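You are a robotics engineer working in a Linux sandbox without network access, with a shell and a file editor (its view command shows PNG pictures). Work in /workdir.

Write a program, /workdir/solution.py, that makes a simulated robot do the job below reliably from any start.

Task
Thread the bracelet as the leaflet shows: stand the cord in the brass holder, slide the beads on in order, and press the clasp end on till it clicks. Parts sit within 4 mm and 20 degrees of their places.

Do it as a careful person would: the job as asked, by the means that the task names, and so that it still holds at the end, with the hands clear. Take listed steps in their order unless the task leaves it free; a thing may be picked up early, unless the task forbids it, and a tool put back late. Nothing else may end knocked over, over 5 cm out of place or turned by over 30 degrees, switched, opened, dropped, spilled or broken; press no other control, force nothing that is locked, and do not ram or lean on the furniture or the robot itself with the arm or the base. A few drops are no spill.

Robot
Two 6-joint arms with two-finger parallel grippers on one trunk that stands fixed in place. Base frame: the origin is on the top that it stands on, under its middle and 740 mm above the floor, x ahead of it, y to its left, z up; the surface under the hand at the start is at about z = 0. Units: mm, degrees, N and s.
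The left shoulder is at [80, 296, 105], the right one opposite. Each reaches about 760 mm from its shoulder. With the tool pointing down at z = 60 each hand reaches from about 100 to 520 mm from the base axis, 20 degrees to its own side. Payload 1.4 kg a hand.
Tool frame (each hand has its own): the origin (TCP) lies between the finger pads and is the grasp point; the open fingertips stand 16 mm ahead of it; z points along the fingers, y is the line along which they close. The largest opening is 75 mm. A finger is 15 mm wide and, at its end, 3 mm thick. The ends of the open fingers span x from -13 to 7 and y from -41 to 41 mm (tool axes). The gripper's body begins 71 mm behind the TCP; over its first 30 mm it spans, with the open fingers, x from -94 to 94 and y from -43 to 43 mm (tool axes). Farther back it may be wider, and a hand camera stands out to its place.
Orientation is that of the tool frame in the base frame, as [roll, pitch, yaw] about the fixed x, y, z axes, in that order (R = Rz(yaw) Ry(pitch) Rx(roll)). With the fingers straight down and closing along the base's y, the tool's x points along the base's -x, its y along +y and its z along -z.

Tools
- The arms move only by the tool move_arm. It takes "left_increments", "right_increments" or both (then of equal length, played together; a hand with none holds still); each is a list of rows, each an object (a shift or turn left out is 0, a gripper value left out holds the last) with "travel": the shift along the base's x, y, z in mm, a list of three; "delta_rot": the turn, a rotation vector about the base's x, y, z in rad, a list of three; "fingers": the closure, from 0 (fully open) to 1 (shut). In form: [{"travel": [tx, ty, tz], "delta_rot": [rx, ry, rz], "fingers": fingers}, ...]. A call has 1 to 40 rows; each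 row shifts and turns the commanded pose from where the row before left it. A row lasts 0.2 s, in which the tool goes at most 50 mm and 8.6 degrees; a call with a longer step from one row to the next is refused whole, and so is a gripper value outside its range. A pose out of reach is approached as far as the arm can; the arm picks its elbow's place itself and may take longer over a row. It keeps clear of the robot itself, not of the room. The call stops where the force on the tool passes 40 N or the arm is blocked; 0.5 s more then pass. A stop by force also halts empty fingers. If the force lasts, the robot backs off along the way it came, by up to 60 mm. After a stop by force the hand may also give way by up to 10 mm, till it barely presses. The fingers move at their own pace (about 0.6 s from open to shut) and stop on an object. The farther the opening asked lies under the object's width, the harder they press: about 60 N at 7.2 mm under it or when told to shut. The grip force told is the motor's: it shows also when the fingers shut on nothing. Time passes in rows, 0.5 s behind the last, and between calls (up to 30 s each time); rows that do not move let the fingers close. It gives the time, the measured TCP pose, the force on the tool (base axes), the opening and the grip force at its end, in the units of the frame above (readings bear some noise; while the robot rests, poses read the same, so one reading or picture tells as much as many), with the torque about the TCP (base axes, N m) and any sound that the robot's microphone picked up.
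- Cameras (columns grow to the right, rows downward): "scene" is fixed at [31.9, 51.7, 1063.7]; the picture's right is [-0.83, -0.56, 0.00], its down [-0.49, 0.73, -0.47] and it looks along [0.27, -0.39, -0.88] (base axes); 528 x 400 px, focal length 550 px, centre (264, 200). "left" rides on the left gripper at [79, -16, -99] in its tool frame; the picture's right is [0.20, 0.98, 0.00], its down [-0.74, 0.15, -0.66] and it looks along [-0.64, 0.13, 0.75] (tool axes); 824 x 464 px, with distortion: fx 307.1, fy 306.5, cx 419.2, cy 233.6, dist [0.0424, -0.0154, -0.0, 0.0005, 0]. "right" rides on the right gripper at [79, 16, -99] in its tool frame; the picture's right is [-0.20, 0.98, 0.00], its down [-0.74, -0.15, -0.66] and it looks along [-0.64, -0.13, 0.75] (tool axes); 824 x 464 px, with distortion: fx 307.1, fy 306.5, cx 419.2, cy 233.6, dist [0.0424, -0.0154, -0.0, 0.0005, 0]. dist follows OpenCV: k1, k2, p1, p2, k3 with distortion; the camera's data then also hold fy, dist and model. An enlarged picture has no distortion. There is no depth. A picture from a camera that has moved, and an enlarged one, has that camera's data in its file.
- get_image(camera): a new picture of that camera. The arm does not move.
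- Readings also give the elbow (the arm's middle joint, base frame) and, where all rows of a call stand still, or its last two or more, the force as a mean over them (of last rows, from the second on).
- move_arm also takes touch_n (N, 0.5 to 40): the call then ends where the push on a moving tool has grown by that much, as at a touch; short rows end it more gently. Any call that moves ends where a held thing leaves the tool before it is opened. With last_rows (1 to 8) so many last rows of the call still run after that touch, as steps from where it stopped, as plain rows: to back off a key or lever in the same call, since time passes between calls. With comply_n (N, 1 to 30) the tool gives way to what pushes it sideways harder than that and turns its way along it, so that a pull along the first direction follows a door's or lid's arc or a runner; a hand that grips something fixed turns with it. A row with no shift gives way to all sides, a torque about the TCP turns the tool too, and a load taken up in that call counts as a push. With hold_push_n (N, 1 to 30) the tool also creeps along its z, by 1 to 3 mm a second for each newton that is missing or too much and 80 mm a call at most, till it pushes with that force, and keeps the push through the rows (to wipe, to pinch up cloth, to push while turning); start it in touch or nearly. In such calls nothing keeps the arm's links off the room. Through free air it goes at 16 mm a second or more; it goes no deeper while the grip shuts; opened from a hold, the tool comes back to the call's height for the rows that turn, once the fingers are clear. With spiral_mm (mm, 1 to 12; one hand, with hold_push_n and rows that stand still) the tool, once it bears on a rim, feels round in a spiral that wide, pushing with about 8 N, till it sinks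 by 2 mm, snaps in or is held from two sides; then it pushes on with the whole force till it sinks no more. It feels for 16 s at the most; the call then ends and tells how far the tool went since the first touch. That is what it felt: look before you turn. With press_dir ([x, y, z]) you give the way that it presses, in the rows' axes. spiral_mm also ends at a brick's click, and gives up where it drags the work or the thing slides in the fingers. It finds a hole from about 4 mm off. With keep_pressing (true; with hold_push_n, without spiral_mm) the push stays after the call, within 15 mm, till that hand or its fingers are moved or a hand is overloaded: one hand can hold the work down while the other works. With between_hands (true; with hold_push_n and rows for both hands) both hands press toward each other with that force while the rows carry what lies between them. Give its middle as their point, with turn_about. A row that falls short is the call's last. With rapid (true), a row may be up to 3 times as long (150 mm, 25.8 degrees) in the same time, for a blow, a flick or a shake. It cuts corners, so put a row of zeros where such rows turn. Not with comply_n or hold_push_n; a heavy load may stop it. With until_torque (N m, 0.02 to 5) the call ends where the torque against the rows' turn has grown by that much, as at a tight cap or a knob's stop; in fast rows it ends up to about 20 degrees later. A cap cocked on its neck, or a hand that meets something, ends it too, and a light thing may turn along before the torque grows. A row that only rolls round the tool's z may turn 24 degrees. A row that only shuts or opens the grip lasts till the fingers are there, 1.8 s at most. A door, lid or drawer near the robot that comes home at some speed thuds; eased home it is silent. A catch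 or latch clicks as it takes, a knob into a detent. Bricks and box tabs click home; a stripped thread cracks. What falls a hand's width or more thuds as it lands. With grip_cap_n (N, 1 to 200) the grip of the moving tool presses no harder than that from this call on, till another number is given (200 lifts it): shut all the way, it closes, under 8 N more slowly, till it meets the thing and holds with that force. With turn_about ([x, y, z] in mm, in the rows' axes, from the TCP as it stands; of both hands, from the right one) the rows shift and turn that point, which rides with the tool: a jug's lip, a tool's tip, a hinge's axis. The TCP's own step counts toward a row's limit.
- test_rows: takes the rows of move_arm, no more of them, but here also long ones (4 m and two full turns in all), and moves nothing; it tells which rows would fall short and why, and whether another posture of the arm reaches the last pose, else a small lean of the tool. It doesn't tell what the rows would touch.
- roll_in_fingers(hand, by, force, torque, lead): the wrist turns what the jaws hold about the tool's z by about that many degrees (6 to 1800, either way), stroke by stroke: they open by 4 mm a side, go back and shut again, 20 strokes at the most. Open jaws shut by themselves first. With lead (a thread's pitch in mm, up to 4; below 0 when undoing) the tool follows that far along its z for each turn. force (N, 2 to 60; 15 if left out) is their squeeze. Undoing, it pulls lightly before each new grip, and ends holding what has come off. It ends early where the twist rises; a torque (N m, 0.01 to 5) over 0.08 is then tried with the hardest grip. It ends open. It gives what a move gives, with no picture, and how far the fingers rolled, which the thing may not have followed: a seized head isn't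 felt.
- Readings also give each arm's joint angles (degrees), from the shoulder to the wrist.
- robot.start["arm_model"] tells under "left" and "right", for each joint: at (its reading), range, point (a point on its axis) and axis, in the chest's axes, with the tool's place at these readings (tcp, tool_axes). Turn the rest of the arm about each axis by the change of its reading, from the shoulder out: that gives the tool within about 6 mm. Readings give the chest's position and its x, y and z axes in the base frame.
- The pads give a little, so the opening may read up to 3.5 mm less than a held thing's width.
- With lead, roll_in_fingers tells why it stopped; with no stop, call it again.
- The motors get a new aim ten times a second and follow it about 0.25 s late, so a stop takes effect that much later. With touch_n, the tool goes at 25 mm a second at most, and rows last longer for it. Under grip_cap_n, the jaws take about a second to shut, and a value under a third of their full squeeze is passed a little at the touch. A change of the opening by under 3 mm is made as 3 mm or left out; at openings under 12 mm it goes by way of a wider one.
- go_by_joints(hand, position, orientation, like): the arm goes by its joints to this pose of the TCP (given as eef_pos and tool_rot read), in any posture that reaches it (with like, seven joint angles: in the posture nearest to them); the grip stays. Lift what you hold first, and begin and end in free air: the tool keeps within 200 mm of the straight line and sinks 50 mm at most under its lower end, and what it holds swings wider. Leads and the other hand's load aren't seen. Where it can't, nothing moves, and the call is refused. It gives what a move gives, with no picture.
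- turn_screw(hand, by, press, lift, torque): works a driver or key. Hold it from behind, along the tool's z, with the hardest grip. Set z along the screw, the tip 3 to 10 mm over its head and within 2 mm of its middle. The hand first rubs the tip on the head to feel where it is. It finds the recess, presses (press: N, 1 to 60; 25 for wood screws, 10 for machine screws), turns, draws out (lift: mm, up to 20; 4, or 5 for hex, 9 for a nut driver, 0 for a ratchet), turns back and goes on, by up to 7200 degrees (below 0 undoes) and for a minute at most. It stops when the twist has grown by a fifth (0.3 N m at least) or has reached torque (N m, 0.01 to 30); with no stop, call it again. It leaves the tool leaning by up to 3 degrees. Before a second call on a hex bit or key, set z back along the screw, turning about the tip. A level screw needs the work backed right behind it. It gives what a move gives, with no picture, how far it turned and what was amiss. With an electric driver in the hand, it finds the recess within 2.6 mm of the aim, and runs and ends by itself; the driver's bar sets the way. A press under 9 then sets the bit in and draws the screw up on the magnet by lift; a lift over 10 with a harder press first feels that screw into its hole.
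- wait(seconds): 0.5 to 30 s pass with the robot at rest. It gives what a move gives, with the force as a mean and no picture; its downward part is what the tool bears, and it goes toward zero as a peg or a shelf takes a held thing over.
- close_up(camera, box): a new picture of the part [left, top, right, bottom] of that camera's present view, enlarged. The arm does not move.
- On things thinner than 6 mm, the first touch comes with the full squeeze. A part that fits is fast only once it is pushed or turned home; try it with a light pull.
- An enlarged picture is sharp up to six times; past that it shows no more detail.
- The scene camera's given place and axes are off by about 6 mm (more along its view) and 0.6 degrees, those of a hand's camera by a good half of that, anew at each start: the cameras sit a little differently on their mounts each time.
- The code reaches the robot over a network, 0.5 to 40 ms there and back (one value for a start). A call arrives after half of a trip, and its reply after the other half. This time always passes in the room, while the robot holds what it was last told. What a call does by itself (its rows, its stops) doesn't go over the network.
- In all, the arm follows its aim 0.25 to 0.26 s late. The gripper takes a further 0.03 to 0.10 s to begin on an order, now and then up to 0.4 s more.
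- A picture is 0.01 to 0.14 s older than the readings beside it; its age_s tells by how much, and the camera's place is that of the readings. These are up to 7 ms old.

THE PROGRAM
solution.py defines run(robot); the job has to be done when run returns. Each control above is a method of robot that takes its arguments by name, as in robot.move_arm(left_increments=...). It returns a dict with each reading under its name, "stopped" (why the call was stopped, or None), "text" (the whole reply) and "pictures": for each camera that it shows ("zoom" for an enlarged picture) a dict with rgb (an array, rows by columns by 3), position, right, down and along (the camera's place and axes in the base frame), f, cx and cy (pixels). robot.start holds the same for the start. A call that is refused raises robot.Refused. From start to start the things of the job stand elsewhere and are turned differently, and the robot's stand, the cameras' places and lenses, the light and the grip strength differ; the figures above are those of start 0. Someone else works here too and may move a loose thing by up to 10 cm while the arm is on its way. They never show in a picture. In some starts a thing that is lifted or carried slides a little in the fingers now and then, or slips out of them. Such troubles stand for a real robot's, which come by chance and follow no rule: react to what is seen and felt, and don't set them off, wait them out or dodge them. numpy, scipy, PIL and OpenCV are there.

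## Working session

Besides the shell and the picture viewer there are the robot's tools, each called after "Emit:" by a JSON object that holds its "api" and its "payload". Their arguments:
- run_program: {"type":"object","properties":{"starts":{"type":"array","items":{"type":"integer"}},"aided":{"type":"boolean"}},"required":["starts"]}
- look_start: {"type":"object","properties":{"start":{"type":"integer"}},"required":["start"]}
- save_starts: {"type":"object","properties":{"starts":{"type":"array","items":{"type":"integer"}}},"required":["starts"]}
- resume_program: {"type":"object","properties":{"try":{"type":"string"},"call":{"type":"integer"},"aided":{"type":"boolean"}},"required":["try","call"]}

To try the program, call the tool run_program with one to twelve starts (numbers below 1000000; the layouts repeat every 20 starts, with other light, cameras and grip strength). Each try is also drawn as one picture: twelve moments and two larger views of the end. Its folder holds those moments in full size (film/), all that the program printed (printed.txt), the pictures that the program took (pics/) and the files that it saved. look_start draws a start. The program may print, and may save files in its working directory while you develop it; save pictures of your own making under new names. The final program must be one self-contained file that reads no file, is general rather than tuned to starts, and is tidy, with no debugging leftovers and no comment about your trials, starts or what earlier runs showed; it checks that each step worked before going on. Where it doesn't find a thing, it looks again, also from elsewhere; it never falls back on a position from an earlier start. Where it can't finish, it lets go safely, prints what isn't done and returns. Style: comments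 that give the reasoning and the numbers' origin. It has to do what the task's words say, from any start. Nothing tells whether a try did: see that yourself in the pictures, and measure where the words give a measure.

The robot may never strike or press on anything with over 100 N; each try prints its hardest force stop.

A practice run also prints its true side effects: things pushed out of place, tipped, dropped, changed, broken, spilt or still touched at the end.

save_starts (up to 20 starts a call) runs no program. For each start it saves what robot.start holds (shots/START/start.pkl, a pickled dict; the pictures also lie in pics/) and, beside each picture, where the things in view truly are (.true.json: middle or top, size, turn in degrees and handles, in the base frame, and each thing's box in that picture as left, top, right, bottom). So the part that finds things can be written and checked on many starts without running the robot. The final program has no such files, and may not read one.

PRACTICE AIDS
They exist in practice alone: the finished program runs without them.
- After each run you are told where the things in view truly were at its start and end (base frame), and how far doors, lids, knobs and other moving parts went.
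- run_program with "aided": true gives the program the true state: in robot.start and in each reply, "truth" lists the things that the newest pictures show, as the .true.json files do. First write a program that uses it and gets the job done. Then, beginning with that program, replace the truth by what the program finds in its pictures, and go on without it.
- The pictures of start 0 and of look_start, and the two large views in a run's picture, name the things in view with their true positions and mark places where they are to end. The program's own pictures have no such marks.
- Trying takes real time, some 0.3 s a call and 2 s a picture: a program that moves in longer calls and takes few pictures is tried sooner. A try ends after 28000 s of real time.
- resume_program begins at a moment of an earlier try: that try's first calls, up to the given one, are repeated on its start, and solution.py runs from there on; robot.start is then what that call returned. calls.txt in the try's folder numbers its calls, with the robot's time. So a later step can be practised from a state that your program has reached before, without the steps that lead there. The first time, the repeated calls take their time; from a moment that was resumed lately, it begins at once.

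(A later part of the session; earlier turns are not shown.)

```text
truly, at the end (base frame, mm): silver ribbed spacer middle [229.0, 75.0, 9.0], turned -50.0 degrees; teal ceramic bead middle [251.0, -250.0, 11.0], turned -98.0 degrees; gold barrel bead middle [189.0, 51.0, 10.0], turned -79.0 degrees; red ceramic bead middle [297.0, -248.0, 11.0], turned -69.0 degrees; crystal barrel middle [235.0, -24.0, 14.0], turned -46.0 degrees; red ceramic bead middle [246.0, -163.0, 11.0], turned -90.0 degrees; gold barrel bead middle [274.0, -1.0, 10.0], turned -58.0 degrees; teal ceramic bead middle [294.0, -204.0, 11.0], turned -106.0 degrees; silver ribbed spacer middle [212.0, 13.0, 9.0], turned -42.0 degrees; brown bracelet cord middle [388.0, 75.0, 104.0], turned -90.0 degrees; silver clasp end middle [292.0, -160.0, 12.0], turned -87.0 degrees; oak spacer tube middle [425.0, 275.0, 60.0], turned -90.0 degrees; spring comb middle [367.0, 275.0, 60.0], turned -90.0 degrees; warp roller middle [309.0, 275.0, 72.0], turned -90.0 degrees; oak parts rack middle [367.0, 275.0, 18.0], turned -90.0 degrees; red roller knob middle [367.0, 202.0, 10.0], turned -90.0 degrees
{'stopped': None, 'text': 'every row is in reach', 'every row is in reach': '', 'truth': [{'name': 'silver ribbed spacer', 'centre': [229.0, 75.0, 9.0], 'size': [15.0, 11.0, 9.0], 'yaw': -50.0, 'tilt': 0, 'foot_top_z': [4.0, 13.0]}, {'name': 'teal ceramic bead', 'centre': [251.0, -250.0, 11.0], 'size': [18.0, 14.0, 13.0], 'yaw': -98.0, 'tilt': 0, 'foot_top_z': [4.0, 17.0]}, {'name': 'gold barrel bead', 'centre': [189.0, 51.0, 10.0], 'size': [16.0, 12.0, 11.0], 'yaw': -79.0, 'tilt': 0, 'foot_top_z': [4.0, 15.0]}, {'name': 'red ceramic bead', 'centre': [297.0, -248.0, 11.0], 'size': [18.0, 14.0, 13.0], 'yaw':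 -69.0, 'tilt': 0, 'foot_top_z': [4.0, 17.0]}, {'name': 'crystal barrel', 'centre': [235.0, -24.0, 14.0], 'size': [15.0, 11.0, 20.0], 'yaw': -46.0, 'tilt': 0, 'foot_top_z': [4.0, 24.0]}, {'name': 'red ceramic bead', 'centre': [246.0, -163.0, 11.0], 'size': [18.0, 14.0, 13.0], 'yaw': -90.0, 'tilt': 0, 'foot_top_z': [4.0, 17.0]}, {'name': 'gold barrel bead', 'centre': [274.0, -1.0, 10.0], 'size': [16.0, 12.0, 11.0], 'yaw': -58.0, 'tilt': 0, 'foot_top_z': [4.0, 15.0]}, {'name': 'teal ceramic bead', 'centre': [294.0, -204.0, 11.0], 'size': [18.0, 14.0, 13.0], 'yaw': -106.0, 'tilt': 0, 'foot_top_z': [4.0, 17.0]}, {'name': 'silver ribbed spacer', 'centre': [212.0, 13.0, 9.0], 'size': [15.0, 11.0, 9.0], 'yaw': -42.0, 'tilt': 0, 'foot_top_z': [4.0, 13.0]}, {'name': 'brown bracelet cord', 'centre': [388.0, 75.0, 104.0], 'size': [15.0, 11.0, 195.0], 'yaw': -90.0, 'tilt': 0, 'foot_top_z': [6.0, 201.0]}, {'name': 'silver clasp end', 'centre': [292.0, -160.0, 12.0], 'size': [15.0, 11.0, 16.0], 'yaw': -87.0, 'tilt': 0, 'foot_top_z': [4.0, 20.0]}, {'name': 'oak spacer tube', 'centre': [425.0, 275.0, 60.0], 'size': [18.0, 18.0, 80.0], 'yaw': -90.0, 'tilt': 0, 'foot_top_z': [20.0, 100.0]}, {'name': 'spring comb', 'centre': [367.0, 275.0, 60.0], 'size': [14.0, 14.0, 101.0], 'yaw': -90.0, 'tilt': 0, 'foot_top_z': [9.0, 110.0]}, {'name': 'warp roller', 'centre': [309.0, 275.0, 72.0], 'size': [24.0, 24.0, 125.0], 'yaw': -90.0, 'tilt': 0, 'foot_top_z': [9.0, 134.0]}, {'name': 'oak parts rack', 'centre': [367.0, 275.0, 18.0], 'size': [46.0, 170.0, 36.0], 'yaw': -90.0, 'tilt': 0, 'foot_top_z': [0.0, 36.0]}, {'name': 'red roller knob', 'centre': [367.0, 202.0, 10.0], 'size': [26.0, 26.0, 20.0], 'yaw': -90.0, 'tilt': 0, 'foot_top_z': [0.0, 20.0]}], 'pictures': {}}

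start 13: the program ran to its end; ended at 9 s after 19 calls; force stops 0; side effects: none; picture: runs/012_start13/film.png
truly, at the start (base frame, mm): silver ribbed spacer middle [278.0, 16.0, 9.0], turned -85.0 degrees; teal ceramic bead middle [209.0, -412.0, 11.0], turned -103.0 degrees; gold barrel bead middle [232.0, 19.0, 10.0], turned -114.0 degrees; red ceramic bead middle [255.0, -414.0, 11.0], turned -74.0 degrees; crystal barrel middle [226.0, -69.0, 14.0], turned -81.0 degrees; gold barrel bead middle [272.0, -72.0, 10.0], turned -93.0 degrees; silver ribbed spacer middle [229.0, -25.0, 9.0], turned -77.0 degrees; brown bracelet cord middle [433.0, -96.0, 104.0], turned -90.0 degrees; spring comb middle [367.0, 175.0, 60.0], turned -90.0 degrees; oak spacer tube middle [425.0, 175.0, 60.0], turned -90.0 degrees; plain loom side middle [432.0, 380.0, 6.0], turned -90.0 degrees; bolted loom side middle [317.0, 380.0, 61.0], turned -90.0 degrees; warp roller middle [309.0, 175.0, 72.0], turned -90.0 degrees; oak parts rack middle [367.0, 175.0, 18.0], turned -90.0 degrees; ceramic bead tray middle [234.0, -369.0, 7.0], turned -92.0 degrees; red roller knob middle [367.0, 102.0, 10.0], turned -90.0 degrees
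truly, at the end (base frame, mm): silver ribbed spacer middle [278.0, 16.0, 9.0], turned -85.0 degrees; teal ceramic bead middle [209.0, -412.0, 11.0], turned -103.0 degrees; gold barrel bead middle [232.0, 19.0, 10.0], turned -114.0 degrees; red ceramic bead middle [255.0, -414.0, 11.0], turned -74.0 degrees; crystal barrel middle [226.0, -69.0, 14.0], turned -81.0 degrees; gold barrel bead middle [272.0, -72.0, 10.0], turned -93.0 degrees; teal ceramic bead middle [257.0, -370.0, 11.0], turned -111.0 degrees; silver ribbed spacer middle [229.0, -25.0, 9.0], turned -77.0 degrees; brown bracelet cord middle [433.0, -96.0, 104.0], turned -90.0 degrees; silver clasp end middle [258.0, -326.0, 12.0], turned -92.0 degrees; spring comb middle [367.0, 175.0, 60.0], turned -90.0 degrees; oak spacer tube middle [425.0, 175.0, 60.0], turned -90.0 degrees; plain loom side middle [432.0, 380.0, 6.0], turned -90.0 degrees; bolted loom side middle [317.0, 380.0, 61.0], turned -90.0 degrees; warp roller middle [309.0, 175.0, 72.0], turned -90.0 degrees; oak parts rack middle [367.0, 175.0, 18.0], turned -90.0 degrees
meet the robot's body; short by 62.0 mm and 0.0 degrees; no clear posture reaches the last pose from here; it does with the tool turned by [-9.0, 11.0, -5.0] degrees about the base axes)", 'truth': [{'name': 'silver ribbed spacer', 'centre': [278.0, 16.0, 9.0], 'size': [15.0, 11.0, 9.0], 'yaw': -85.0, 'tilt': 0, 'foot_top_z': [4.0, 13.0]}, {'name': 'teal ceramic bead', 'centre': [209.0, -412.0, 11.0], 'size': [18.0, 14.0, 13.0], 'yaw': -103.0, 'tilt': 0, 'foot_top_z': [4.0, 17.0]}, {'name': 'gold barrel bead', 'centre': [232.0, 19.0, 10.0], 'size': [16.0, 12.0, 11.0], 'yaw': -114.0, 'tilt': 0, 'foot_top_z': [4.0, 15.0]}, {'name': 'red ceramic bead', 'centre': [255.0, -414.0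, 11.0], 'size': [18.0, 14.0, 13.0], 'yaw': -74.0, 'tilt': 0, 'foot_top_z': [4.0, 17.0]}, {'name': 'crystal barrel', 'centre': [226.0, -69.0, 14.0], 'size': [15.0, 11.0, 20.0], 'yaw': -81.0, 'tilt': 0, 'foot_top_z': [4.0, 24.0]}, {'name': 'gold barrel bead', 'centre': [272.0, -72.0, 10.0], 'size': [16.0, 12.0, 11.0], 'yaw': -93.0, 'tilt': 0, 'foot_top_z': [4.0, 15.0]}, {'name': 'silver ribbed spacer', 'centre': [229.0, -25.0, 9.0], 'size': [15.0, 11.0, 9.0], 'yaw': -77.0, 'tilt': 0, 'foot_top_z': [4.0, 13.0]}, {'name': 'brown bracelet cord', 'centre': [433.0, -96.0, 104.0], 'size': [15.0, 11.0, 195.0], 'yaw': -90.0, 'tilt': 0, 'foot_top_z': [6.0, 201.0]}, {'name': 'spring comb', 'centre': [367.0, 175.0, 60.0], 'size': [14.0, 14.0, 101.0], 'yaw': -90.0, 'tilt': 0, 'foot_top_z': [9.0, 110.0]}, {'name': 'oak spacer tube', 'centre': [425.0, 175.0, 60.0], 'size': [18.0, 18.0, 80.0], 'yaw': -90.0, 'tilt': 0, 'foot_top_z': [20.0, 100.0]}, {'name': 'plain loom side', 'centre': [432.0, 380.0, 6.0], 'size': [260.0, 56.0, 12.0], 'yaw': -90.0, 'tilt': 0, 'foot_top_z': [0.0, 12.0]}, {'name': 'bolted loom side', 'centre': [317.0, 380.0, 61.0], 'size': [260.0, 56.0, 122.0], 'yaw': -90.0, 'tilt': 0, 'foot_top_z': [0.0, 122.0]}, {'name': 'warp roller', 'centre': [309.0, 175.0, 72.0], 'size': [24.0, 24.0, 125.0], 'yaw': -90.0, 'tilt': 0, 'foot_top_z': [9.0, 134.0]}, {'name': 'oak parts rack', 'centre': [367.0, 175.0, 18.0], 'size': [46.0, 170.0, 36.0], 'yaw': -90.0, 'tilt': 0, 'foot_top_z': [0.0, 36.0]}, {'name': 'blue ceramic bead', 'centre': [211.0, -368.0, 11.0], 'size': [18.0, 14.0, 13.0], 'yaw': -99.0, 'tilt': 0, 'foot_top_z': [4.0, 17.0]}, {'name': 'ceramic bead tray', 'centre': [234.0, -369.0, 7.0], 'size': [156.0, 118.0, 14.0], 'yaw': -92.0, 'tilt': 0, 'foot_top_z': [0.0, 14.0]}],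 'pictures': {}}

start 14: the program ran to its end; ended at 10 s after 19 calls; force stops 0; side effects: none; picture: runs/012_start14/film.png
truly, at the start (base frame, mm): teal ceramic bead middle [323.0, -455.0, 11.0], turned -62.0 degrees; red ceramic bead middle [359.0, -426.0, 11.0], turned -33.0 degrees; crystal barrel middle [223.0, -112.0, 14.0], turned -54.0 degrees; gold barrel bead middle [265.0, -94.0, 10.0], turned -66.0 degrees; teal ceramic bead middle [331.0, -392.0, 11.0], turned -70.0 degrees; brown bracelet cord middle [394.0, -19.0, 104.0], turned -108.0 degrees; spring comb middle [367.0, 175.0, 60.0], turned -90.0 degrees; oak spacer tube middle [425.0, 175.0, 60.0], turned -90.0 degrees; plain loom side middle [432.0, 380.0, 6.0], turned -90.0 degrees; bolted loom side middle [317.0, 380.0, 61.0], turned -90.0 degrees; warp roller middle [309.0, 175.0, 72.0], turned -90.0 degrees; oak parts rack middle [367.0, 175.0, 18.0], turned -90.0 degrees; ceramic bead tray middle [314.0, -406.0, 7.0], turned -51.0 degrees; blue ceramic bead middle [296.0, -421.0, 11.0], turned -58.0 degrees; red roller knob middle [367.0, 102.0, 10.0], turned -90.0 degrees; black ratchet disc middle [432.0, 102.0, 5.0], turned -90.0 degrees
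truly, at the end (base frame, mm): teal ceramic bead middle [323.0, -455.0, 11.0], turned -62.0 degrees; red ceramic bead middle [359.0, -426.0, 11.0], turned -33.0 degrees; crystal barrel middle [223.0, -112.0, 14.0], turned -54.0 degrees; red ceramic bead middle [268.0, -387.0, 11.0], turned -54.0 degrees; gold barrel bead middle [265.0, -94.0, 10.0], turned -66.0 degrees; teal ceramic bead middle [331.0, -392.0, 11.0], turned -70.0 degrees; silver ribbed spacer middle [206.0, -71.0, 9.0], turned -50.0 degrees; brown bracelet cord middle [394.0, -19.0, 104.0], turned -108.0 degrees; silver clasp end middle [304.0, -358.0, 12.0], turned -51.0 degrees; spring comb middle [367.0, 175.0, 60.0], turned -90.0 degrees; oak spacer tube middle [425.0, 175.0, 60.0], turned -90.0 degrees; plain loom side middle [432.0, 380.0, 6.0], turned -90.0 degrees; bolted loom side middle [317.0, 380.0, 61.0], turned -90.0 degrees; warp roller middle [309.0, 175.0, 72.0], turned -90.0 degrees; oak parts rack middle [367.0, 175.0, 18.0], turned -90.0 degrees; blue ceramic bead middle [296.0, -421.0, 11.0], turned -58.0 degrees
{'stopped': None, 'text': 'every row is in reach', 'every row is in reach': '', 'truth': [{'name': 'silver ribbed spacer', 'centre': [231.0, -13.0, 9.0], 'size': [15.0, 11.0, 9.0], 'yaw': -58.0, 'tilt': 0, 'foot_top_z': [4.0, 13.0]}, {'name': 'teal ceramic bead', 'centre': [323.0, -455.0, 11.0], 'size': [18.0, 14.0, 13.0], 'yaw': -62.0, 'tilt': 0, 'foot_top_z': [4.0, 17.0]}, {'name': 'gold barrel bead', 'centre': [189.0, -31.0, 10.0], 'size': [16.0, 12.0, 11.0], 'yaw': -87.0, 'tilt': 0, 'foot_top_z': [4.0, 15.0]}, {'name': 'red ceramic bead', 'centre': [359.0, -426.0, 11.0], 'size': [18.0, 14.0, 13.0], 'yaw': -33.0, 'tilt': 0, 'foot_top_z': [4.0, 17.0]}, {'name': 'crystal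 barrel', 'centre': [223.0, -112.0, 14.0], 'size': [15.0, 11.0, 20.0], 'yaw': -54.0, 'tilt': 0, 'foot_top_z': [4.0, 24.0]}, {'name': 'gold barrel bead', 'centre': [265.0, -94.0, 10.0], 'size': [16.0, 12.0, 11.0], 'yaw': -66.0, 'tilt': 0, 'foot_top_z': [4.0, 15.0]}, {'name': 'teal ceramic bead', 'centre': [331.0, -392.0, 11.0], 'size': [18.0, 14.0, 13.0], 'yaw': -70.0, 'tilt': 0, 'foot_top_z': [4.0, 17.0]}, {'name': 'silver ribbed spacer', 'centre': [206.0, -71.0, 9.0], 'size': [15.0, 11.0, 9.0], 'yaw': -50.0, 'tilt': 0, 'foot_top_z': [4.0, 13.0]}, {'name': 'brown bracelet cord', 'centre': [394.0, -19.0, 104.0], 'size': [15.0, 11.0, 195.0], 'yaw': -108.0, 'tilt': 0, 'foot_top_z': [6.0, 201.0]}, {'name': 'spring comb', 'centre': [367.0, 175.0, 60.0], 'size': [14.0, 14.0, 101.0], 'yaw': -90.0, 'tilt': 0, 'foot_top_z': [9.0, 110.0]}, {'name': 'oak spacer tube', 'centre': [425.0, 175.0, 60.0], 'size': [18.0, 18.0, 80.0], 'yaw': -90.0, 'tilt': 0, 'foot_top_z': [20.0, 100.0]}, {'name': 'plain loom side', 'centre': [432.0, 380.0, 6.0], 'size': [260.0, 56.0, 12.0], 'yaw': -90.0, 'tilt': 0, 'foot_top_z': [0.0, 12.0]}, {'name': 'bolted loom side', 'centre': [317.0, 380.0, 61.0], 'size': [260.0, 56.0, 122.0], 'yaw': -90.0, 'tilt': 0, 'foot_top_z': [0.0, 122.0]}, {'name': 'warp roller', 'centre': [309.0, 175.0, 72.0], 'size': [24.0, 24.0, 125.0], 'yaw': -90.0, 'tilt': 0, 'foot_top_z': [9.0, 134.0]}, {'name': 'oak parts rack', 'centre': [367.0, 175.0, 18.0], 'size': [46.0, 170.0, 36.0], 'yaw': -90.0, 'tilt': 0, 'foot_top_z': [0.0, 36.0]}, {'name': 'blue ceramic bead', 'centre': [296.0, -421.0, 11.0], 'size': [18.0, 14.0, 13.0], 'yaw': -58.0, 'tilt': 0, 'foot_top_z': [4.0, 17.0]}], 'pictures': {}}

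start 15: the program ran to its end; ended at 9 s after 19 calls; force stops 0; side effects: none; picture: runs/012_start15/film.png
truly, at the start (base frame, mm): silver ribbed spacer middle [189.0, -52.0, 9.0], turned -44.0 degrees; teal ceramic bead middle [403.0, -473.0, 11.0], turned -80.0 degrees; gold barrel bead middle [153.0, -80.0, 10.0], turned -73.0 degrees; red ceramic bead middle [446.0, -456.0, 11.0], turned -51.0 degrees; crystal barrel middle [206.0, -150.0, 14.0], turned -40.0 degrees; red ceramic bead middle [372.0, -391.0, 11.0], turned -72.0 degrees; gold barrel bead middle [243.0, -122.0, 10.0], turned -52.0 degrees; teal ceramic bead middle [430.0, -415.0, 11.0], turned -88.0 degrees; silver ribbed spacer middle [179.0, -115.0, 9.0], turned -36.0 degrees; brown bracelet cord middle [430.0, -92.0, 104.0], turned -80.0 degrees; silver clasp end middle [415.0, -374.0, 12.0], turned -69.0 degrees; oak spacer tube middle [425.0, 175.0, 60.0], turned -90.0 degrees; spring comb middle [367.0, 175.0, 60.0], turned -90.0 degrees; plain loom side middle [432.0, 380.0, 6.0], turned -90.0 degrees; bolted loom side middle [317.0, 380.0, 61.0], turned -90.0 degrees; warp roller middle [309.0, 175.0, 72.0], turned -90.0 degrees
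truly, at the end (base frame, mm): silver ribbed spacer middle [189.0, -52.0, 9.0], turned -44.0 degrees; teal ceramic bead middle [403.0, -473.0, 11.0], turned -80.0 degrees; gold barrel bead middle [153.0, -80.0, 10.0], turned -73.0 degrees; red ceramic bead middle [446.0, -456.0, 11.0], turned -51.0 degrees; crystal barrel middle [206.0, -150.0, 14.0], turned -40.0 degrees; red ceramic bead middle [372.0, -391.0, 11.0], turned -72.0 degrees; gold barrel bead middle [243.0, -122.0, 10.0], turned -52.0 degrees; teal ceramic bead middle [430.0, -415.0, 11.0], turned -88.0 degrees; silver ribbed spacer middle [179.0, -115.0, 9.0], turned -36.0 degrees; brown bracelet cord middle [430.0, -92.0, 104.0], turned -80.0 degrees; silver clasp end middle [415.0, -374.0, 12.0], turned -69.0 degrees; oak spacer tube middle [425.0, 175.0, 60.0], turned -90.0 degrees; spring comb middle [367.0, 175.0, 60.0], turned -90.0 degrees; plain loom side middle [432.0, 380.0, 6.0], turned -90.0 degrees; bolted loom side middle [317.0, 380.0, 61.0], turned -90.0 degrees; warp roller middle [309.0, 175.0, 72.0], turned -90.0 degrees
TEST crystal barrel [206.0, -150.0, 14.0] -40.0
{'stopped': None, 'text': 'every row is in reach', 'every row is in reach': '', 'truth': [{'name': 'silver ribbed spacer', 'centre': [189.0, -52.0, 9.0], 'size': [15.0, 11.0, 9.0], 'yaw': -44.0, 'tilt': 0, 'foot_top_z': [4.0, 13.0]}, {'name': 'teal ceramic bead', 'centre': [403.0, -473.0, 11.0], 'size': [18.0, 14.0, 13.0], 'yaw': -80.0, 'tilt': 0, 'foot_top_z': [4.0, 17.0]}, {'name': 'gold barrel bead', 'centre': [153.0, -80.0, 10.0], 'size': [16.0, 12.0, 11.0], 'yaw': -73.0, 'tilt': 0, 'foot_top_z': [4.0, 15.0]}, {'name': 'red ceramic bead', 'centre': [446.0, -456.0, 11.0], 'size': [18.0, 14.0, 13.0], 'yaw': -51.0, 'tilt':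 0, 'foot_top_z': [4.0, 17.0]}, {'name': 'crystal barrel', 'centre': [206.0, -150.0, 14.0], 'size': [15.0, 11.0, 20.0], 'yaw': -40.0, 'tilt': 0, 'foot_top_z': [4.0, 24.0]}, {'name': 'red ceramic bead', 'centre': [372.0, -391.0, 11.0], 'size': [18.0, 14.0, 13.0], 'yaw': -72.0, 'tilt': 0, 'foot_top_z': [4.0, 17.0]}, {'name': 'gold barrel bead', 'centre': [243.0, -122.0, 10.0], 'size': [16.0, 12.0, 11.0], 'yaw': -52.0, 'tilt': 0, 'foot_top_z': [4.0, 15.0]}, {'name': 'teal ceramic bead', 'centre': [430.0, -415.0, 11.0], 'size': [18.0, 14.0, 13.0], 'yaw': -88.0, 'tilt': 0, 'foot_top_z': [4.0, 17.0]}, {'name': 'silver ribbed spacer', 'centre': [179.0, -115.0, 9.0], 'size': [15.0, 11.0, 9.0], 'yaw': -36.0, 'tilt': 0, 'foot_top_z': [4.0, 13.0]}, {'name': 'brown bracelet cord', 'centre': [430.0, -92.0, 104.0], 'size': [15.0, 11.0, 195.0], 'yaw': -80.0, 'tilt': 0, 'foot_top_z': [6.0, 201.0]}, {'name': 'silver clasp end', 'centre': [415.0, -374.0, 12.0], 'size': [15.0, 11.0, 16.0], 'yaw': -69.0, 'tilt': 0, 'foot_top_z': [4.0, 20.0]}, {'name': 'oak spacer tube', 'centre': [425.0, 175.0, 60.0], 'size': [18.0, 18.0, 80.0], 'yaw': -90.0, 'tilt': 0, 'foot_top_z': [20.0, 100.0]}, {'name': 'spring comb', 'centre': [367.0, 175.0, 60.0], 'size': [14.0, 14.0, 101.0], 'yaw': -90.0, 'tilt': 0, 'foot_top_z': [9.0, 110.0]}, {'name': 'plain loom side', 'centre': [432.0, 380.0, 6.0], 'size': [260.0, 56.0, 12.0], 'yaw': -90.0, 'tilt': 0, 'foot_top_z': [0.0, 12.0]}, {'name': 'bolted loom side', 'centre': [317.0, 380.0, 61.0], 'size': [260.0, 56.0, 122.0], 'yaw': -90.0, 'tilt': 0, 'foot_top_z': [0.0, 122.0]}, {'name': 'warp roller', 'centre': [309.0, 175.0, 72.0], 'size': [24.0, 24.0, 125.0], 'yaw': -90.0, 'tilt': 0, 'foot_top_z': [9.0, 134.0]}], 'pictures': {}}

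start 16: the program ran to its end; ended at 9 s after 19 calls; force stops 0; side effects: none; picture: runs/012_start16/film.png
truly, at the start (base frame, mm): silver ribbed spacer middle [230.0, 124.0, 9.0], turned -64.0 degrees; teal ceramic bead middle [323.0, -344.0, 11.0], turned -87.0 degrees; gold barrel bead middle [186.0, 111.0, 10.0], turned -93.0 degrees; red ceramic bead middle [367.0, -333.0, 11.0], turned -58.0 degrees; crystal barrel middle [212.0, 26.0, 14.0], turned -60.0 degrees; red ceramic bead middle [301.0, -259.0, 11.0], turned -79.0 degrees; gold barrel bead middle [256.0, 40.0, 10.0], turned -72.0 degrees; teal ceramic bead middle [356.0, -290.0, 11.0], turned -95.0 degrees; silver ribbed spacer middle [199.0, 69.0, 9.0], turned -56.0 degrees; brown bracelet cord middle [356.0, 22.0, 104.0], turned -75.0 degrees; silver clasp end middle [346.0, -248.0, 12.0], turned -76.0 degrees; oak spacer tube middle [325.0, 275.0, 60.0], turned -90.0 degrees; ceramic bead tray middle [334.0, -296.0, 7.0], turned -76.0 degrees; blue ceramic bead middle [312.0, -301.0, 11.0], turned -83.0 degrees; spring comb middle [267.0, 275.0, 60.0], turned -90.0 degrees; black ratchet disc middle [332.0, 202.0, 5.0], turned -90.0 degrees
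truly, at the end (base frame, mm): silver ribbed spacer middle [230.0, 124.0, 9.0], turned -64.0 degrees; teal ceramic bead middle [323.0, -344.0, 11.0], turned -87.0 degrees; gold barrel bead middle [186.0, 111.0, 10.0], turned -93.0 degrees; red ceramic bead middle [367.0, -333.0, 11.0], turned -58.0 degrees; crystal barrel middle [212.0, 26.0, 14.0], turned -60.0 degrees; red ceramic bead middle [301.0, -259.0, 11.0], turned -79.0 degrees; gold barrel bead middle [256.0, 40.0, 10.0], turned -72.0 degrees; teal ceramic bead middle [356.0, -290.0, 11.0], turned -95.0 degrees; silver ribbed spacer middle [199.0, 69.0, 9.0], turned -56.0 degrees; brown bracelet cord middle [356.0, 22.0, 104.0], turned -75.0 degrees; silver clasp end middle [346.0, -248.0, 12.0], turned -76.0 degrees; oak spacer tube middle [325.0, 275.0, 60.0], turned -90.0 degrees; spring comb middle [267.0, 275.0, 60.0], turned -90.0 degrees; black ratchet disc middle [332.0, 202.0, 5.0], turned -90.0 degrees; blue ceramic bead middle [312.0, -301.0, 11.0], turned -83.0 degrees; oak parts rack middle [267.0, 275.0, 18.0], turned -90.0 degrees
{'stopped': None, 'text': 'every row is in reach', 'every row is in reach': '', 'truth': [{'name': 'silver ribbed spacer', 'centre': [230.0, 124.0, 9.0], 'size': [15.0, 11.0, 9.0], 'yaw': -64.0, 'tilt': 0, 'foot_top_z': [4.0, 13.0]}, {'name': 'teal ceramic bead', 'centre': [323.0, -344.0, 11.0], 'size': [18.0, 14.0, 13.0], 'yaw': -87.0, 'tilt': 0, 'foot_top_z': [4.0, 17.0]}, {'name': 'gold barrel bead', 'centre': [186.0, 111.0, 10.0], 'size': [16.0, 12.0, 11.0], 'yaw': -93.0, 'tilt': 0, 'foot_top_z': [4.0, 15.0]}, {'name': 'red ceramic bead', 'centre': [367.0, -333.0, 11.0], 'size': [18.0, 14.0, 13.0], 'yaw': -58.0, 'tilt': 0, 'foot_top_z': [4.0, 17.0]}, {'name':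 'crystal barrel', 'centre': [212.0, 26.0, 14.0], 'size': [15.0, 11.0, 20.0], 'yaw': -60.0, 'tilt': 0, 'foot_top_z': [4.0, 24.0]}, {'name': 'red ceramic bead', 'centre': [301.0, -259.0, 11.0], 'size': [18.0, 14.0, 13.0], 'yaw': -79.0, 'tilt': 0, 'foot_top_z': [4.0, 17.0]}, {'name': 'gold barrel bead', 'centre': [256.0, 40.0, 10.0], 'size': [16.0, 12.0, 11.0], 'yaw': -72.0, 'tilt': 0, 'foot_top_z': [4.0, 15.0]}, {'name': 'teal ceramic bead', 'centre': [356.0, -290.0, 11.0], 'size': [18.0, 14.0, 13.0], 'yaw': -95.0, 'tilt': 0, 'foot_top_z': [4.0, 17.0]}, {'name': 'silver ribbed spacer', 'centre': [199.0, 69.0, 9.0], 'size': [15.0, 11.0, 9.0], 'yaw': -56.0, 'tilt': 0, 'foot_top_z': [4.0, 13.0]}, {'name': 'brown bracelet cord', 'centre': [356.0, 22.0, 104.0], 'size': [15.0, 11.0, 195.0], 'yaw': -75.0, 'tilt': 0, 'foot_top_z': [6.0, 201.0]}, {'name': 'silver clasp end', 'centre': [346.0, -248.0, 12.0], 'size': [15.0, 11.0, 16.0], 'yaw': -76.0, 'tilt': 0, 'foot_top_z': [4.0, 20.0]}, {'name': 'oak spacer tube', 'centre': [325.0, 275.0, 60.0], 'size': [18.0, 18.0, 80.0], 'yaw': -90.0, 'tilt': 0, 'foot_top_z': [20.0, 100.0]}, {'name': 'spring comb', 'centre': [267.0, 275.0, 60.0], 'size': [14.0, 14.0, 101.0], 'yaw': -90.0, 'tilt': 0, 'foot_top_z': [9.0, 110.0]}, {'name': 'black ratchet disc', 'centre': [332.0, 202.0, 5.0], 'size': [32.0, 32.0, 9.0], 'yaw': -90.0, 'tilt': 0, 'foot_top_z': [0.0, 9.0]}, {'name': 'blue ceramic bead', 'centre': [312.0, -301.0, 11.0], 'size': [18.0, 14.0, 13.0], 'yaw': -83.0, 'tilt': 0, 'foot_top_z': [4.0, 17.0]}, {'name': 'oak parts rack', 'centre': [267.0, 275.0, 18.0], 'size': [46.0, 170.0, 36.0], 'yaw': -90.0, 'tilt': 0, 'foot_top_z': [0.0, 36.0]}], 'pictures': {}}

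start 17: the program ran to its end; ended at 9 s after 19 calls; force stops 0; side effects: none; picture: runs/012_start17/film.png
truly, at the start (base frame, mm): teal ceramic bead middle [275.0, -422.0, 11.0], turned -110.0 degrees; red ceramic bead middle [320.0, -429.0, 11.0], turned -81.0 degrees; crystal barrel middle [243.0, -158.0, 14.0], turned -42.0 degrees; gold barrel bead middle [280.0, -131.0, 10.0], turned -54.0 degrees; teal ceramic bead middle [327.0, -386.0, 11.0], turned -118.0 degrees; brown bracelet cord middle [440.0, -63.0, 104.0], turned -63.0 degrees; silver clasp end middle [335.0, -342.0, 12.0], turned -99.0 degrees; spring comb middle [367.0, 175.0, 60.0], turned -90.0 degrees; oak spacer tube middle [425.0, 175.0, 60.0], turned -90.0 degrees; plain loom side middle [432.0, 380.0, 6.0], turned -90.0 degrees; bolted loom side middle [317.0, 380.0, 61.0], turned -90.0 degrees; warp roller middle [309.0, 175.0, 72.0], turned -90.0 degrees; oak parts rack middle [367.0, 175.0, 18.0], turned -90.0 degrees; ceramic bead tray middle [305.0, -382.0, 7.0], turned -99.0 degrees; red roller knob middle [367.0, 102.0, 10.0], turned -90.0 degrees; black ratchet disc middle [432.0, 102.0, 5.0], turned -90.0 degrees
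truly, at the end (base frame, mm): silver ribbed spacer middle [230.0, -59.0, 9.0], turned -46.0 degrees; teal ceramic bead middle [275.0, -422.0, 11.0], turned -110.0 degrees; gold barrel bead middle [192.0, -86.0, 10.0], turned -75.0 degrees; red ceramic bead middle [320.0, -429.0, 11.0], turned -81.0 degrees; crystal barrel middle [243.0, -158.0, 14.0], turned -42.0 degrees; red ceramic bead middle [289.0, -335.0, 11.0], turned -102.0 degrees; gold barrel bead middle [280.0, -131.0, 10.0], turned -54.0 degrees; teal ceramic bead middle [327.0, -386.0, 11.0], turned -118.0 degrees; silver ribbed spacer middle [217.0, -122.0, 9.0], turned -38.0 degrees; brown bracelet cord middle [440.0, -63.0, 104.0], turned -63.0 degrees; silver clasp end middle [335.0, -342.0, 12.0], turned -99.0 degrees; spring comb middle [367.0, 175.0, 60.0], turned -90.0 degrees; oak spacer tube middle [425.0, 175.0, 60.0], turned -90.0 degrees; plain loom side middle [432.0, 380.0, 6.0], turned -90.0 degrees; bolted loom side middle [317.0, 380.0, 61.0], turned -90.0 degrees; warp roller middle [309.0, 175.0, 72.0], turned -90.0 degrees
{'stopped': None, 'text': 'every row is in reach', 'every row is in reach': '', 'truth': [{'name': 'silver ribbed spacer', 'centre': [230.0, -59.0, 9.0], 'size': [15.0, 11.0, 9.0], 'yaw': -46.0, 'tilt': 0, 'foot_top_z': [4.0, 13.0]}, {'name': 'teal ceramic bead', 'centre': [275.0, -422.0, 11.0], 'size': [18.0, 14.0, 13.0], 'yaw': -110.0, 'tilt': 0, 'foot_top_z': [4.0, 17.0]}, {'name': 'gold barrel bead', 'centre': [192.0, -86.0, 10.0], 'size': [16.0, 12.0, 11.0], 'yaw': -75.0, 'tilt': 0, 'foot_top_z': [4.0, 15.0]}, {'name': 'red ceramic bead', 'centre': [320.0, -429.0, 11.0], 'size': [18.0, 14.0, 13.0], 'yaw': -81.0, 'tilt': 0, 'foot_top_z': [4.0, 17.0]}, {'name':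 'crystal barrel', 'centre': [243.0, -158.0, 14.0], 'size': [15.0, 11.0, 20.0], 'yaw': -42.0, 'tilt': 0, 'foot_top_z': [4.0, 24.0]}, {'name': 'gold barrel bead', 'centre': [280.0, -131.0, 10.0], 'size': [16.0, 12.0, 11.0], 'yaw': -54.0, 'tilt': 0, 'foot_top_z': [4.0, 15.0]}, {'name': 'silver ribbed spacer', 'centre': [217.0, -122.0, 9.0], 'size': [15.0, 11.0, 9.0], 'yaw': -38.0, 'tilt': 0, 'foot_top_z': [4.0, 13.0]}, {'name': 'brown bracelet cord', 'centre': [440.0, -63.0, 104.0], 'size': [15.0, 11.0, 195.0], 'yaw': -63.0, 'tilt': 0, 'foot_top_z': [6.0, 201.0]}, {'name': 'spring comb', 'centre': [367.0, 175.0, 60.0], 'size': [14.0, 14.0, 101.0], 'yaw': -90.0, 'tilt': 0, 'foot_top_z': [9.0, 110.0]}, {'name': 'oak spacer tube', 'centre': [425.0, 175.0, 60.0], 'size': [18.0, 18.0, 80.0], 'yaw': -90.0, 'tilt': 0, 'foot_top_z': [20.0, 100.0]}, {'name': 'plain loom side', 'centre': [432.0, 380.0, 6.0], 'size': [260.0, 56.0, 12.0], 'yaw': -90.0, 'tilt': 0, 'foot_top_z': [0.0, 12.0]}, {'name': 'bolted loom side', 'centre': [317.0, 380.0, 61.0], 'size': [260.0, 56.0, 122.0], 'yaw': -90.0, 'tilt': 0, 'foot_top_z': [0.0, 122.0]}, {'name': 'warp roller', 'centre': [309.0, 175.0, 72.0], 'size': [24.0, 24.0, 125.0], 'yaw': -90.0, 'tilt': 0, 'foot_top_z': [9.0, 134.0]}, {'name': 'oak parts rack', 'centre': [367.0, 175.0, 18.0], 'size': [46.0, 170.0, 36.0], 'yaw': -90.0, 'tilt': 0, 'foot_top_z': [0.0, 36.0]}, {'name': 'ceramic bead tray', 'centre': [305.0, -382.0, 7.0], 'size': [156.0, 118.0, 14.0], 'yaw': -99.0, 'tilt': 0, 'foot_top_z': [0.0, 14.0]}, {'name': 'red roller knob', 'centre': [367.0, 102.0, 10.0], 'size': [26.0, 26.0, 20.0], 'yaw': -90.0, 'tilt': 0, 'foot_top_z': [0.0, 20.0]}], 'pictures': {}}

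start 18: the program ran to its end; ended at 9 s after 19 calls; force stops 0; side effects: none; picture: runs/012_start18/film.png
truly, at the start (base frame, mm): silver ribbed spacer middle [257.0, -33.0, 9.0], turned -74.0 degrees; teal ceramic bead middle [225.0, -345.0, 11.0], turned -97.0 degrees; gold barrel bead middle [211.0, -39.0, 10.0], turned -103.0 degrees; red ceramic bead middle [271.0, -342.0, 11.0], turned -68.0 degrees; crystal barrel middle [222.0, -126.0, 14.0], turned -70.0 degrees; red ceramic bead middle [219.0, -257.0, 11.0], turned -89.0 degrees; gold barrel bead middle [268.0, -120.0, 10.0], turned -82.0 degrees; teal ceramic bead middle [268.0, -298.0, 11.0], turned -105.0 degrees; silver ribbed spacer middle [216.0, -83.0, 9.0], turned -66.0 degrees; brown bracelet cord middle [366.0, -81.0, 104.0], turned -91.0 degrees; silver clasp end middle [264.0, -254.0, 12.0], turned -86.0 degrees; oak spacer tube middle [425.0, 175.0, 60.0], turned -90.0 degrees; spring comb middle [367.0, 175.0, 60.0], turned -90.0 degrees; plain loom side middle [432.0, 380.0, 6.0], turned -90.0 degrees; bolted loom side middle [317.0, 380.0, 61.0], turned -90.0 degrees; oak parts rack middle [367.0, 175.0, 18.0], turned -90.0 degrees
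truly, at the end (base frame, mm): silver ribbed spacer middle [257.0, -33.0, 9.0], turned -74.0 degrees; teal ceramic bead middle [225.0, -345.0, 11.0], turned -97.0 degrees; gold barrel bead middle [211.0, -39.0, 10.0], turned -103.0 degrees; red ceramic bead middle [271.0, -342.0, 11.0], turned -68.0 degrees; crystal barrel middle [222.0, -126.0, 14.0], turned -70.0 degrees; red ceramic bead middle [219.0, -257.0, 11.0], turned -89.0 degrees; gold barrel bead middle [268.0, -120.0, 10.0], turned -82.0 degrees; teal ceramic bead middle [268.0, -298.0, 11.0], turned -105.0 degrees; silver ribbed spacer middle [216.0, -83.0, 9.0], turned -66.0 degrees; brown bracelet cord middle [366.0, -81.0, 104.0], turned -91.0 degrees; silver clasp end middle [264.0, -254.0, 12.0], turned -86.0 degrees; oak spacer tube middle [425.0, 175.0, 60.0], turned -90.0 degrees; spring comb middle [367.0, 175.0, 60.0], turned -90.0 degrees; plain loom side middle [432.0, 380.0, 6.0], turned -90.0 degrees; bolted loom side middle [317.0, 380.0, 61.0], turned -90.0 degrees; oak parts rack middle [367.0, 175.0, 18.0], turned -90.0 degrees
TEST teal ceramic bead [225.0, -345.0, 11.0] -97.0
TEST red ceramic bead [219.0, -257.0, 11.0] -89.0
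{'stopped': None, 'text': 'every row is in reach', 'every row is in reach': '', 'truth': [{'name': 'silver ribbed spacer', 'centre': [257.0, -33.0, 9.0], 'size': [15.0, 11.0, 9.0], 'yaw': -74.0, 'tilt': 0, 'foot_top_z': [4.0, 13.0]}, {'name': 'teal ceramic bead', 'centre': [225.0, -345.0, 11.0], 'size': [18.0, 14.0, 13.0], 'yaw': -97.0, 'tilt': 0, 'foot_top_z': [4.0, 17.0]}, {'name': 'gold barrel bead', 'centre': [211.0, -39.0, 10.0], 'size': [16.0, 12.0, 11.0], 'yaw': -103.0, 'tilt': 0, 'foot_top_z': [4.0, 15.0]}, {'name': 'red ceramic bead', 'centre': [271.0, -342.0, 11.0], 'size': [18.0, 14.0, 13.0], 'yaw': -68.0, 'tilt': 0, 'foot_top_z': [4.0, 17.0]}, {'name': 'crystal barrel', 'centre': [222.0, -126.0, 14.0], 'size': [15.0, 11.0, 20.0], 'yaw': -70.0, 'tilt': 0, 'foot_top_z': [4.0, 24.0]}, {'name': 'red ceramic bead', 'centre': [219.0, -257.0, 11.0], 'size': [18.0, 14.0, 13.0], 'yaw': -89.0, 'tilt': 0, 'foot_top_z': [4.0, 17.0]}, {'name': 'gold barrel bead', 'centre': [268.0, -120.0, 10.0], 'size': [16.0, 12.0, 11.0], 'yaw': -82.0, 'tilt': 0, 'foot_top_z': [4.0, 15.0]}, {'name': 'teal ceramic bead', 'centre': [268.0, -298.0, 11.0], 'size': [18.0, 14.0, 13.0], 'yaw': -105.0, 'tilt': 0, 'foot_top_z': [4.0, 17.0]}, {'name': 'silver ribbed spacer', 'centre': [216.0, -83.0, 9.0], 'size': [15.0, 11.0, 9.0], 'yaw': -66.0, 'tilt': 0, 'foot_top_z': [4.0, 13.0]}, {'name': 'brown bracelet cord', 'centre': [366.0, -81.0, 104.0], 'size': [15.0, 11.0, 195.0], 'yaw': -91.0, 'tilt': 0, 'foot_top_z': [6.0, 201.0]}, {'name': 'silver clasp end', 'centre': [264.0, -254.0, 12.0], 'size': [15.0, 11.0, 16.0], 'yaw': -86.0, 'tilt': 0, 'foot_top_z': [4.0, 20.0]}, {'name': 'oak spacer tube', 'centre': [425.0, 175.0, 60.0], 'size': [18.0, 18.0, 80.0], 'yaw': -90.0, 'tilt': 0, 'foot_top_z': [20.0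, 100.0]}, {'name': 'spring comb', 'centre': [367.0, 175.0, 60.0], 'size': [14.0, 14.0, 101.0], 'yaw': -90.0, 'tilt': 0, 'foot_top_z': [9.0, 110.0]}, {'name': 'plain loom side', 'centre': [432.0, 380.0, 6.0], 'size': [260.0, 56.0, 12.0], 'yaw': -90.0, 'tilt': 0, 'foot_top_z': [0.0, 12.0]}, {'name': 'warp roller', 'centre': [309.0, 175.0, 72.0], 'size': [24.0, 24.0, 125.0], 'yaw': -90.0, 'tilt': 0, 'foot_top_z': [9.0, 134.0]}, {'name': 'bolted loom side', 'centre': [317.0, 380.0, 61.0], 'size': [260.0, 56.0, 122.0], 'yaw': -90.0, 'tilt': 0, 'foot_top_z': [0.0, 122.0]}], 'pictures': {}}

start 19: the program ran to its end; ended at 9 s after 19 calls; force stops 0; side effects: none; picture: runs/012_start19/film.png
truly, at the start (base frame, mm): silver ribbed spacer middle [193.0, 32.0, 9.0], turned -67.0 degrees; teal ceramic bead middle [250.0, -408.0, 11.0], turned -66.0 degrees; gold barrel bead middle [148.0, 21.0, 10.0], turned -96.0 degrees; red ceramic bead middle [288.0, -382.0, 11.0], turned -37.0 degrees; crystal barrel middle [169.0, -64.0, 14.0], turned -63.0 degrees; red ceramic bead middle [199.0, -336.0, 11.0], turned -58.0 degrees; gold barrel bead middle [213.0, -53.0, 10.0], turned -75.0 degrees; teal ceramic bead middle [262.0, -346.0, 11.0], turned -74.0 degrees; silver ribbed spacer middle [158.0, -21.0, 9.0], turned -59.0 degrees; brown bracelet cord middle [351.0, -11.0, 104.0], turned -64.0 degrees; silver clasp end middle [237.0, -310.0, 12.0], turned -55.0 degrees; oak spacer tube middle [375.0, 225.0, 60.0], turned -90.0 degrees; spring comb middle [317.0, 225.0, 60.0], turned -90.0 degrees; oak parts rack middle [317.0, 225.0, 18.0], turned -90.0 degrees; warp roller middle [259.0, 225.0, 72.0], turned -90.0 degrees; plain loom side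 middle [382.0, 430.0, 6.0], turned -90.0 degrees
truly, at the end (base frame, mm): silver ribbed spacer middle [193.0, 32.0, 9.0], turned -67.0 degrees; teal ceramic bead middle [250.0, -408.0, 11.0], turned -66.0 degrees; gold barrel bead middle [148.0, 21.0, 10.0], turned -96.0 degrees; red ceramic bead middle [288.0, -382.0, 11.0], turned -37.0 degrees; crystal barrel middle [169.0, -64.0, 14.0], turned -63.0 degrees; red ceramic bead middle [199.0, -336.0, 11.0], turned -58.0 degrees; gold barrel bead middle [213.0, -53.0, 10.0], turned -75.0 degrees; teal ceramic bead middle [262.0, -346.0, 11.0], turned -74.0 degrees; silver ribbed spacer middle [158.0, -21.0, 9.0], turned -59.0 degrees; brown bracelet cord middle [351.0, -11.0, 104.0], turned -64.0 degrees; silver clasp end middle [237.0, -310.0, 12.0], turned -55.0 degrees; oak spacer tube middle [375.0, 225.0, 60.0], turned -90.0 degrees; spring comb middle [317.0, 225.0, 60.0], turned -90.0 degrees; oak parts rack middle [317.0, 225.0, 18.0], turned -90.0 degrees; warp roller middle [259.0, 225.0, 72.0], turned -90.0 degrees; plain loom side middle [382.0, 430.0, 6.0], turned -90.0 degrees
{'stopped': None, 'text': 'every row is in reach', 'every row is in reach': '', 'truth': [{'name': 'silver ribbed spacer', 'centre': [193.0, 32.0, 9.0], 'size': [15.0, 11.0, 9.0], 'yaw': -67.0, 'tilt': 0, 'foot_top_z': [4.0, 13.0]}, {'name': 'teal ceramic bead', 'centre': [250.0, -408.0, 11.0], 'size': [18.0, 14.0, 13.0], 'yaw': -66.0, 'tilt': 0, 'foot_top_z': [4.0, 17.0]}, {'name': 'gold barrel bead', 'centre': [148.0, 21.0, 10.0], 'size': [16.0, 12.0, 11.0], 'yaw': -96.0, 'tilt': 0, 'foot_top_z': [4.0, 15.0]}, {'name': 'red ceramic bead', 'centre': [288.0, -382.0, 11.0], 'size': [18.0, 14.0, 13.0], 'yaw': -37.0, 'tilt':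 0, 'foot_top_z': [4.0, 17.0]}, {'name': 'crystal barrel', 'centre': [169.0, -64.0, 14.0], 'size': [15.0, 11.0, 20.0], 'yaw': -63.0, 'tilt': 0, 'foot_top_z': [4.0, 24.0]}, {'name': 'red ceramic bead', 'centre': [199.0, -336.0, 11.0], 'size': [18.0, 14.0, 13.0], 'yaw': -58.0, 'tilt': 0, 'foot_top_z': [4.0, 17.0]}, {'name': 'gold barrel bead', 'centre': [213.0, -53.0, 10.0], 'size': [16.0, 12.0, 11.0], 'yaw': -75.0, 'tilt': 0, 'foot_top_z': [4.0, 15.0]}, {'name': 'teal ceramic bead', 'centre': [262.0, -346.0, 11.0], 'size': [18.0, 14.0, 13.0], 'yaw': -74.0, 'tilt': 0, 'foot_top_z': [4.0, 17.0]}, {'name': 'silver ribbed spacer', 'centre': [158.0, -21.0, 9.0], 'size': [15.0, 11.0, 9.0], 'yaw': -59.0, 'tilt': 0, 'foot_top_z': [4.0, 13.0]}, {'name': 'brown bracelet cord', 'centre': [351.0, -11.0, 104.0], 'size': [15.0, 11.0, 195.0], 'yaw': -64.0, 'tilt': 0, 'foot_top_z': [6.0, 201.0]}, {'name': 'silver clasp end', 'centre': [237.0, -310.0, 12.0], 'size': [15.0, 11.0, 16.0], 'yaw': -55.0, 'tilt': 0, 'foot_top_z': [4.0, 20.0]}, {'name': 'oak spacer tube', 'centre': [375.0, 225.0, 60.0], 'size': [18.0, 18.0, 80.0], 'yaw': -90.0, 'tilt': 0, 'foot_top_z': [20.0, 100.0]}, {'name': 'spring comb', 'centre': [317.0, 225.0, 60.0], 'size': [14.0, 14.0, 101.0], 'yaw': -90.0, 'tilt': 0, 'foot_top_z': [9.0, 110.0]}, {'name': 'oak parts rack', 'centre': [317.0, 225.0, 18.0], 'size': [46.0, 170.0, 36.0], 'yaw': -90.0, 'tilt': 0, 'foot_top_z': [0.0, 36.0]}, {'name': 'warp roller', 'centre': [259.0, 225.0, 72.0], 'size': [24.0, 24.0, 125.0], 'yaw': -90.0, 'tilt': 0, 'foot_top_z': [9.0, 134.0]}, {'name': 'plain loom side', 'centre': [382.0, 430.0, 6.0], 'size': [260.0, 56.0, 12.0], 'yaw': -90.0, 'tilt': 0, 'foot_top_z': [0.0, 12.0]}], 'pictures': {}}
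```

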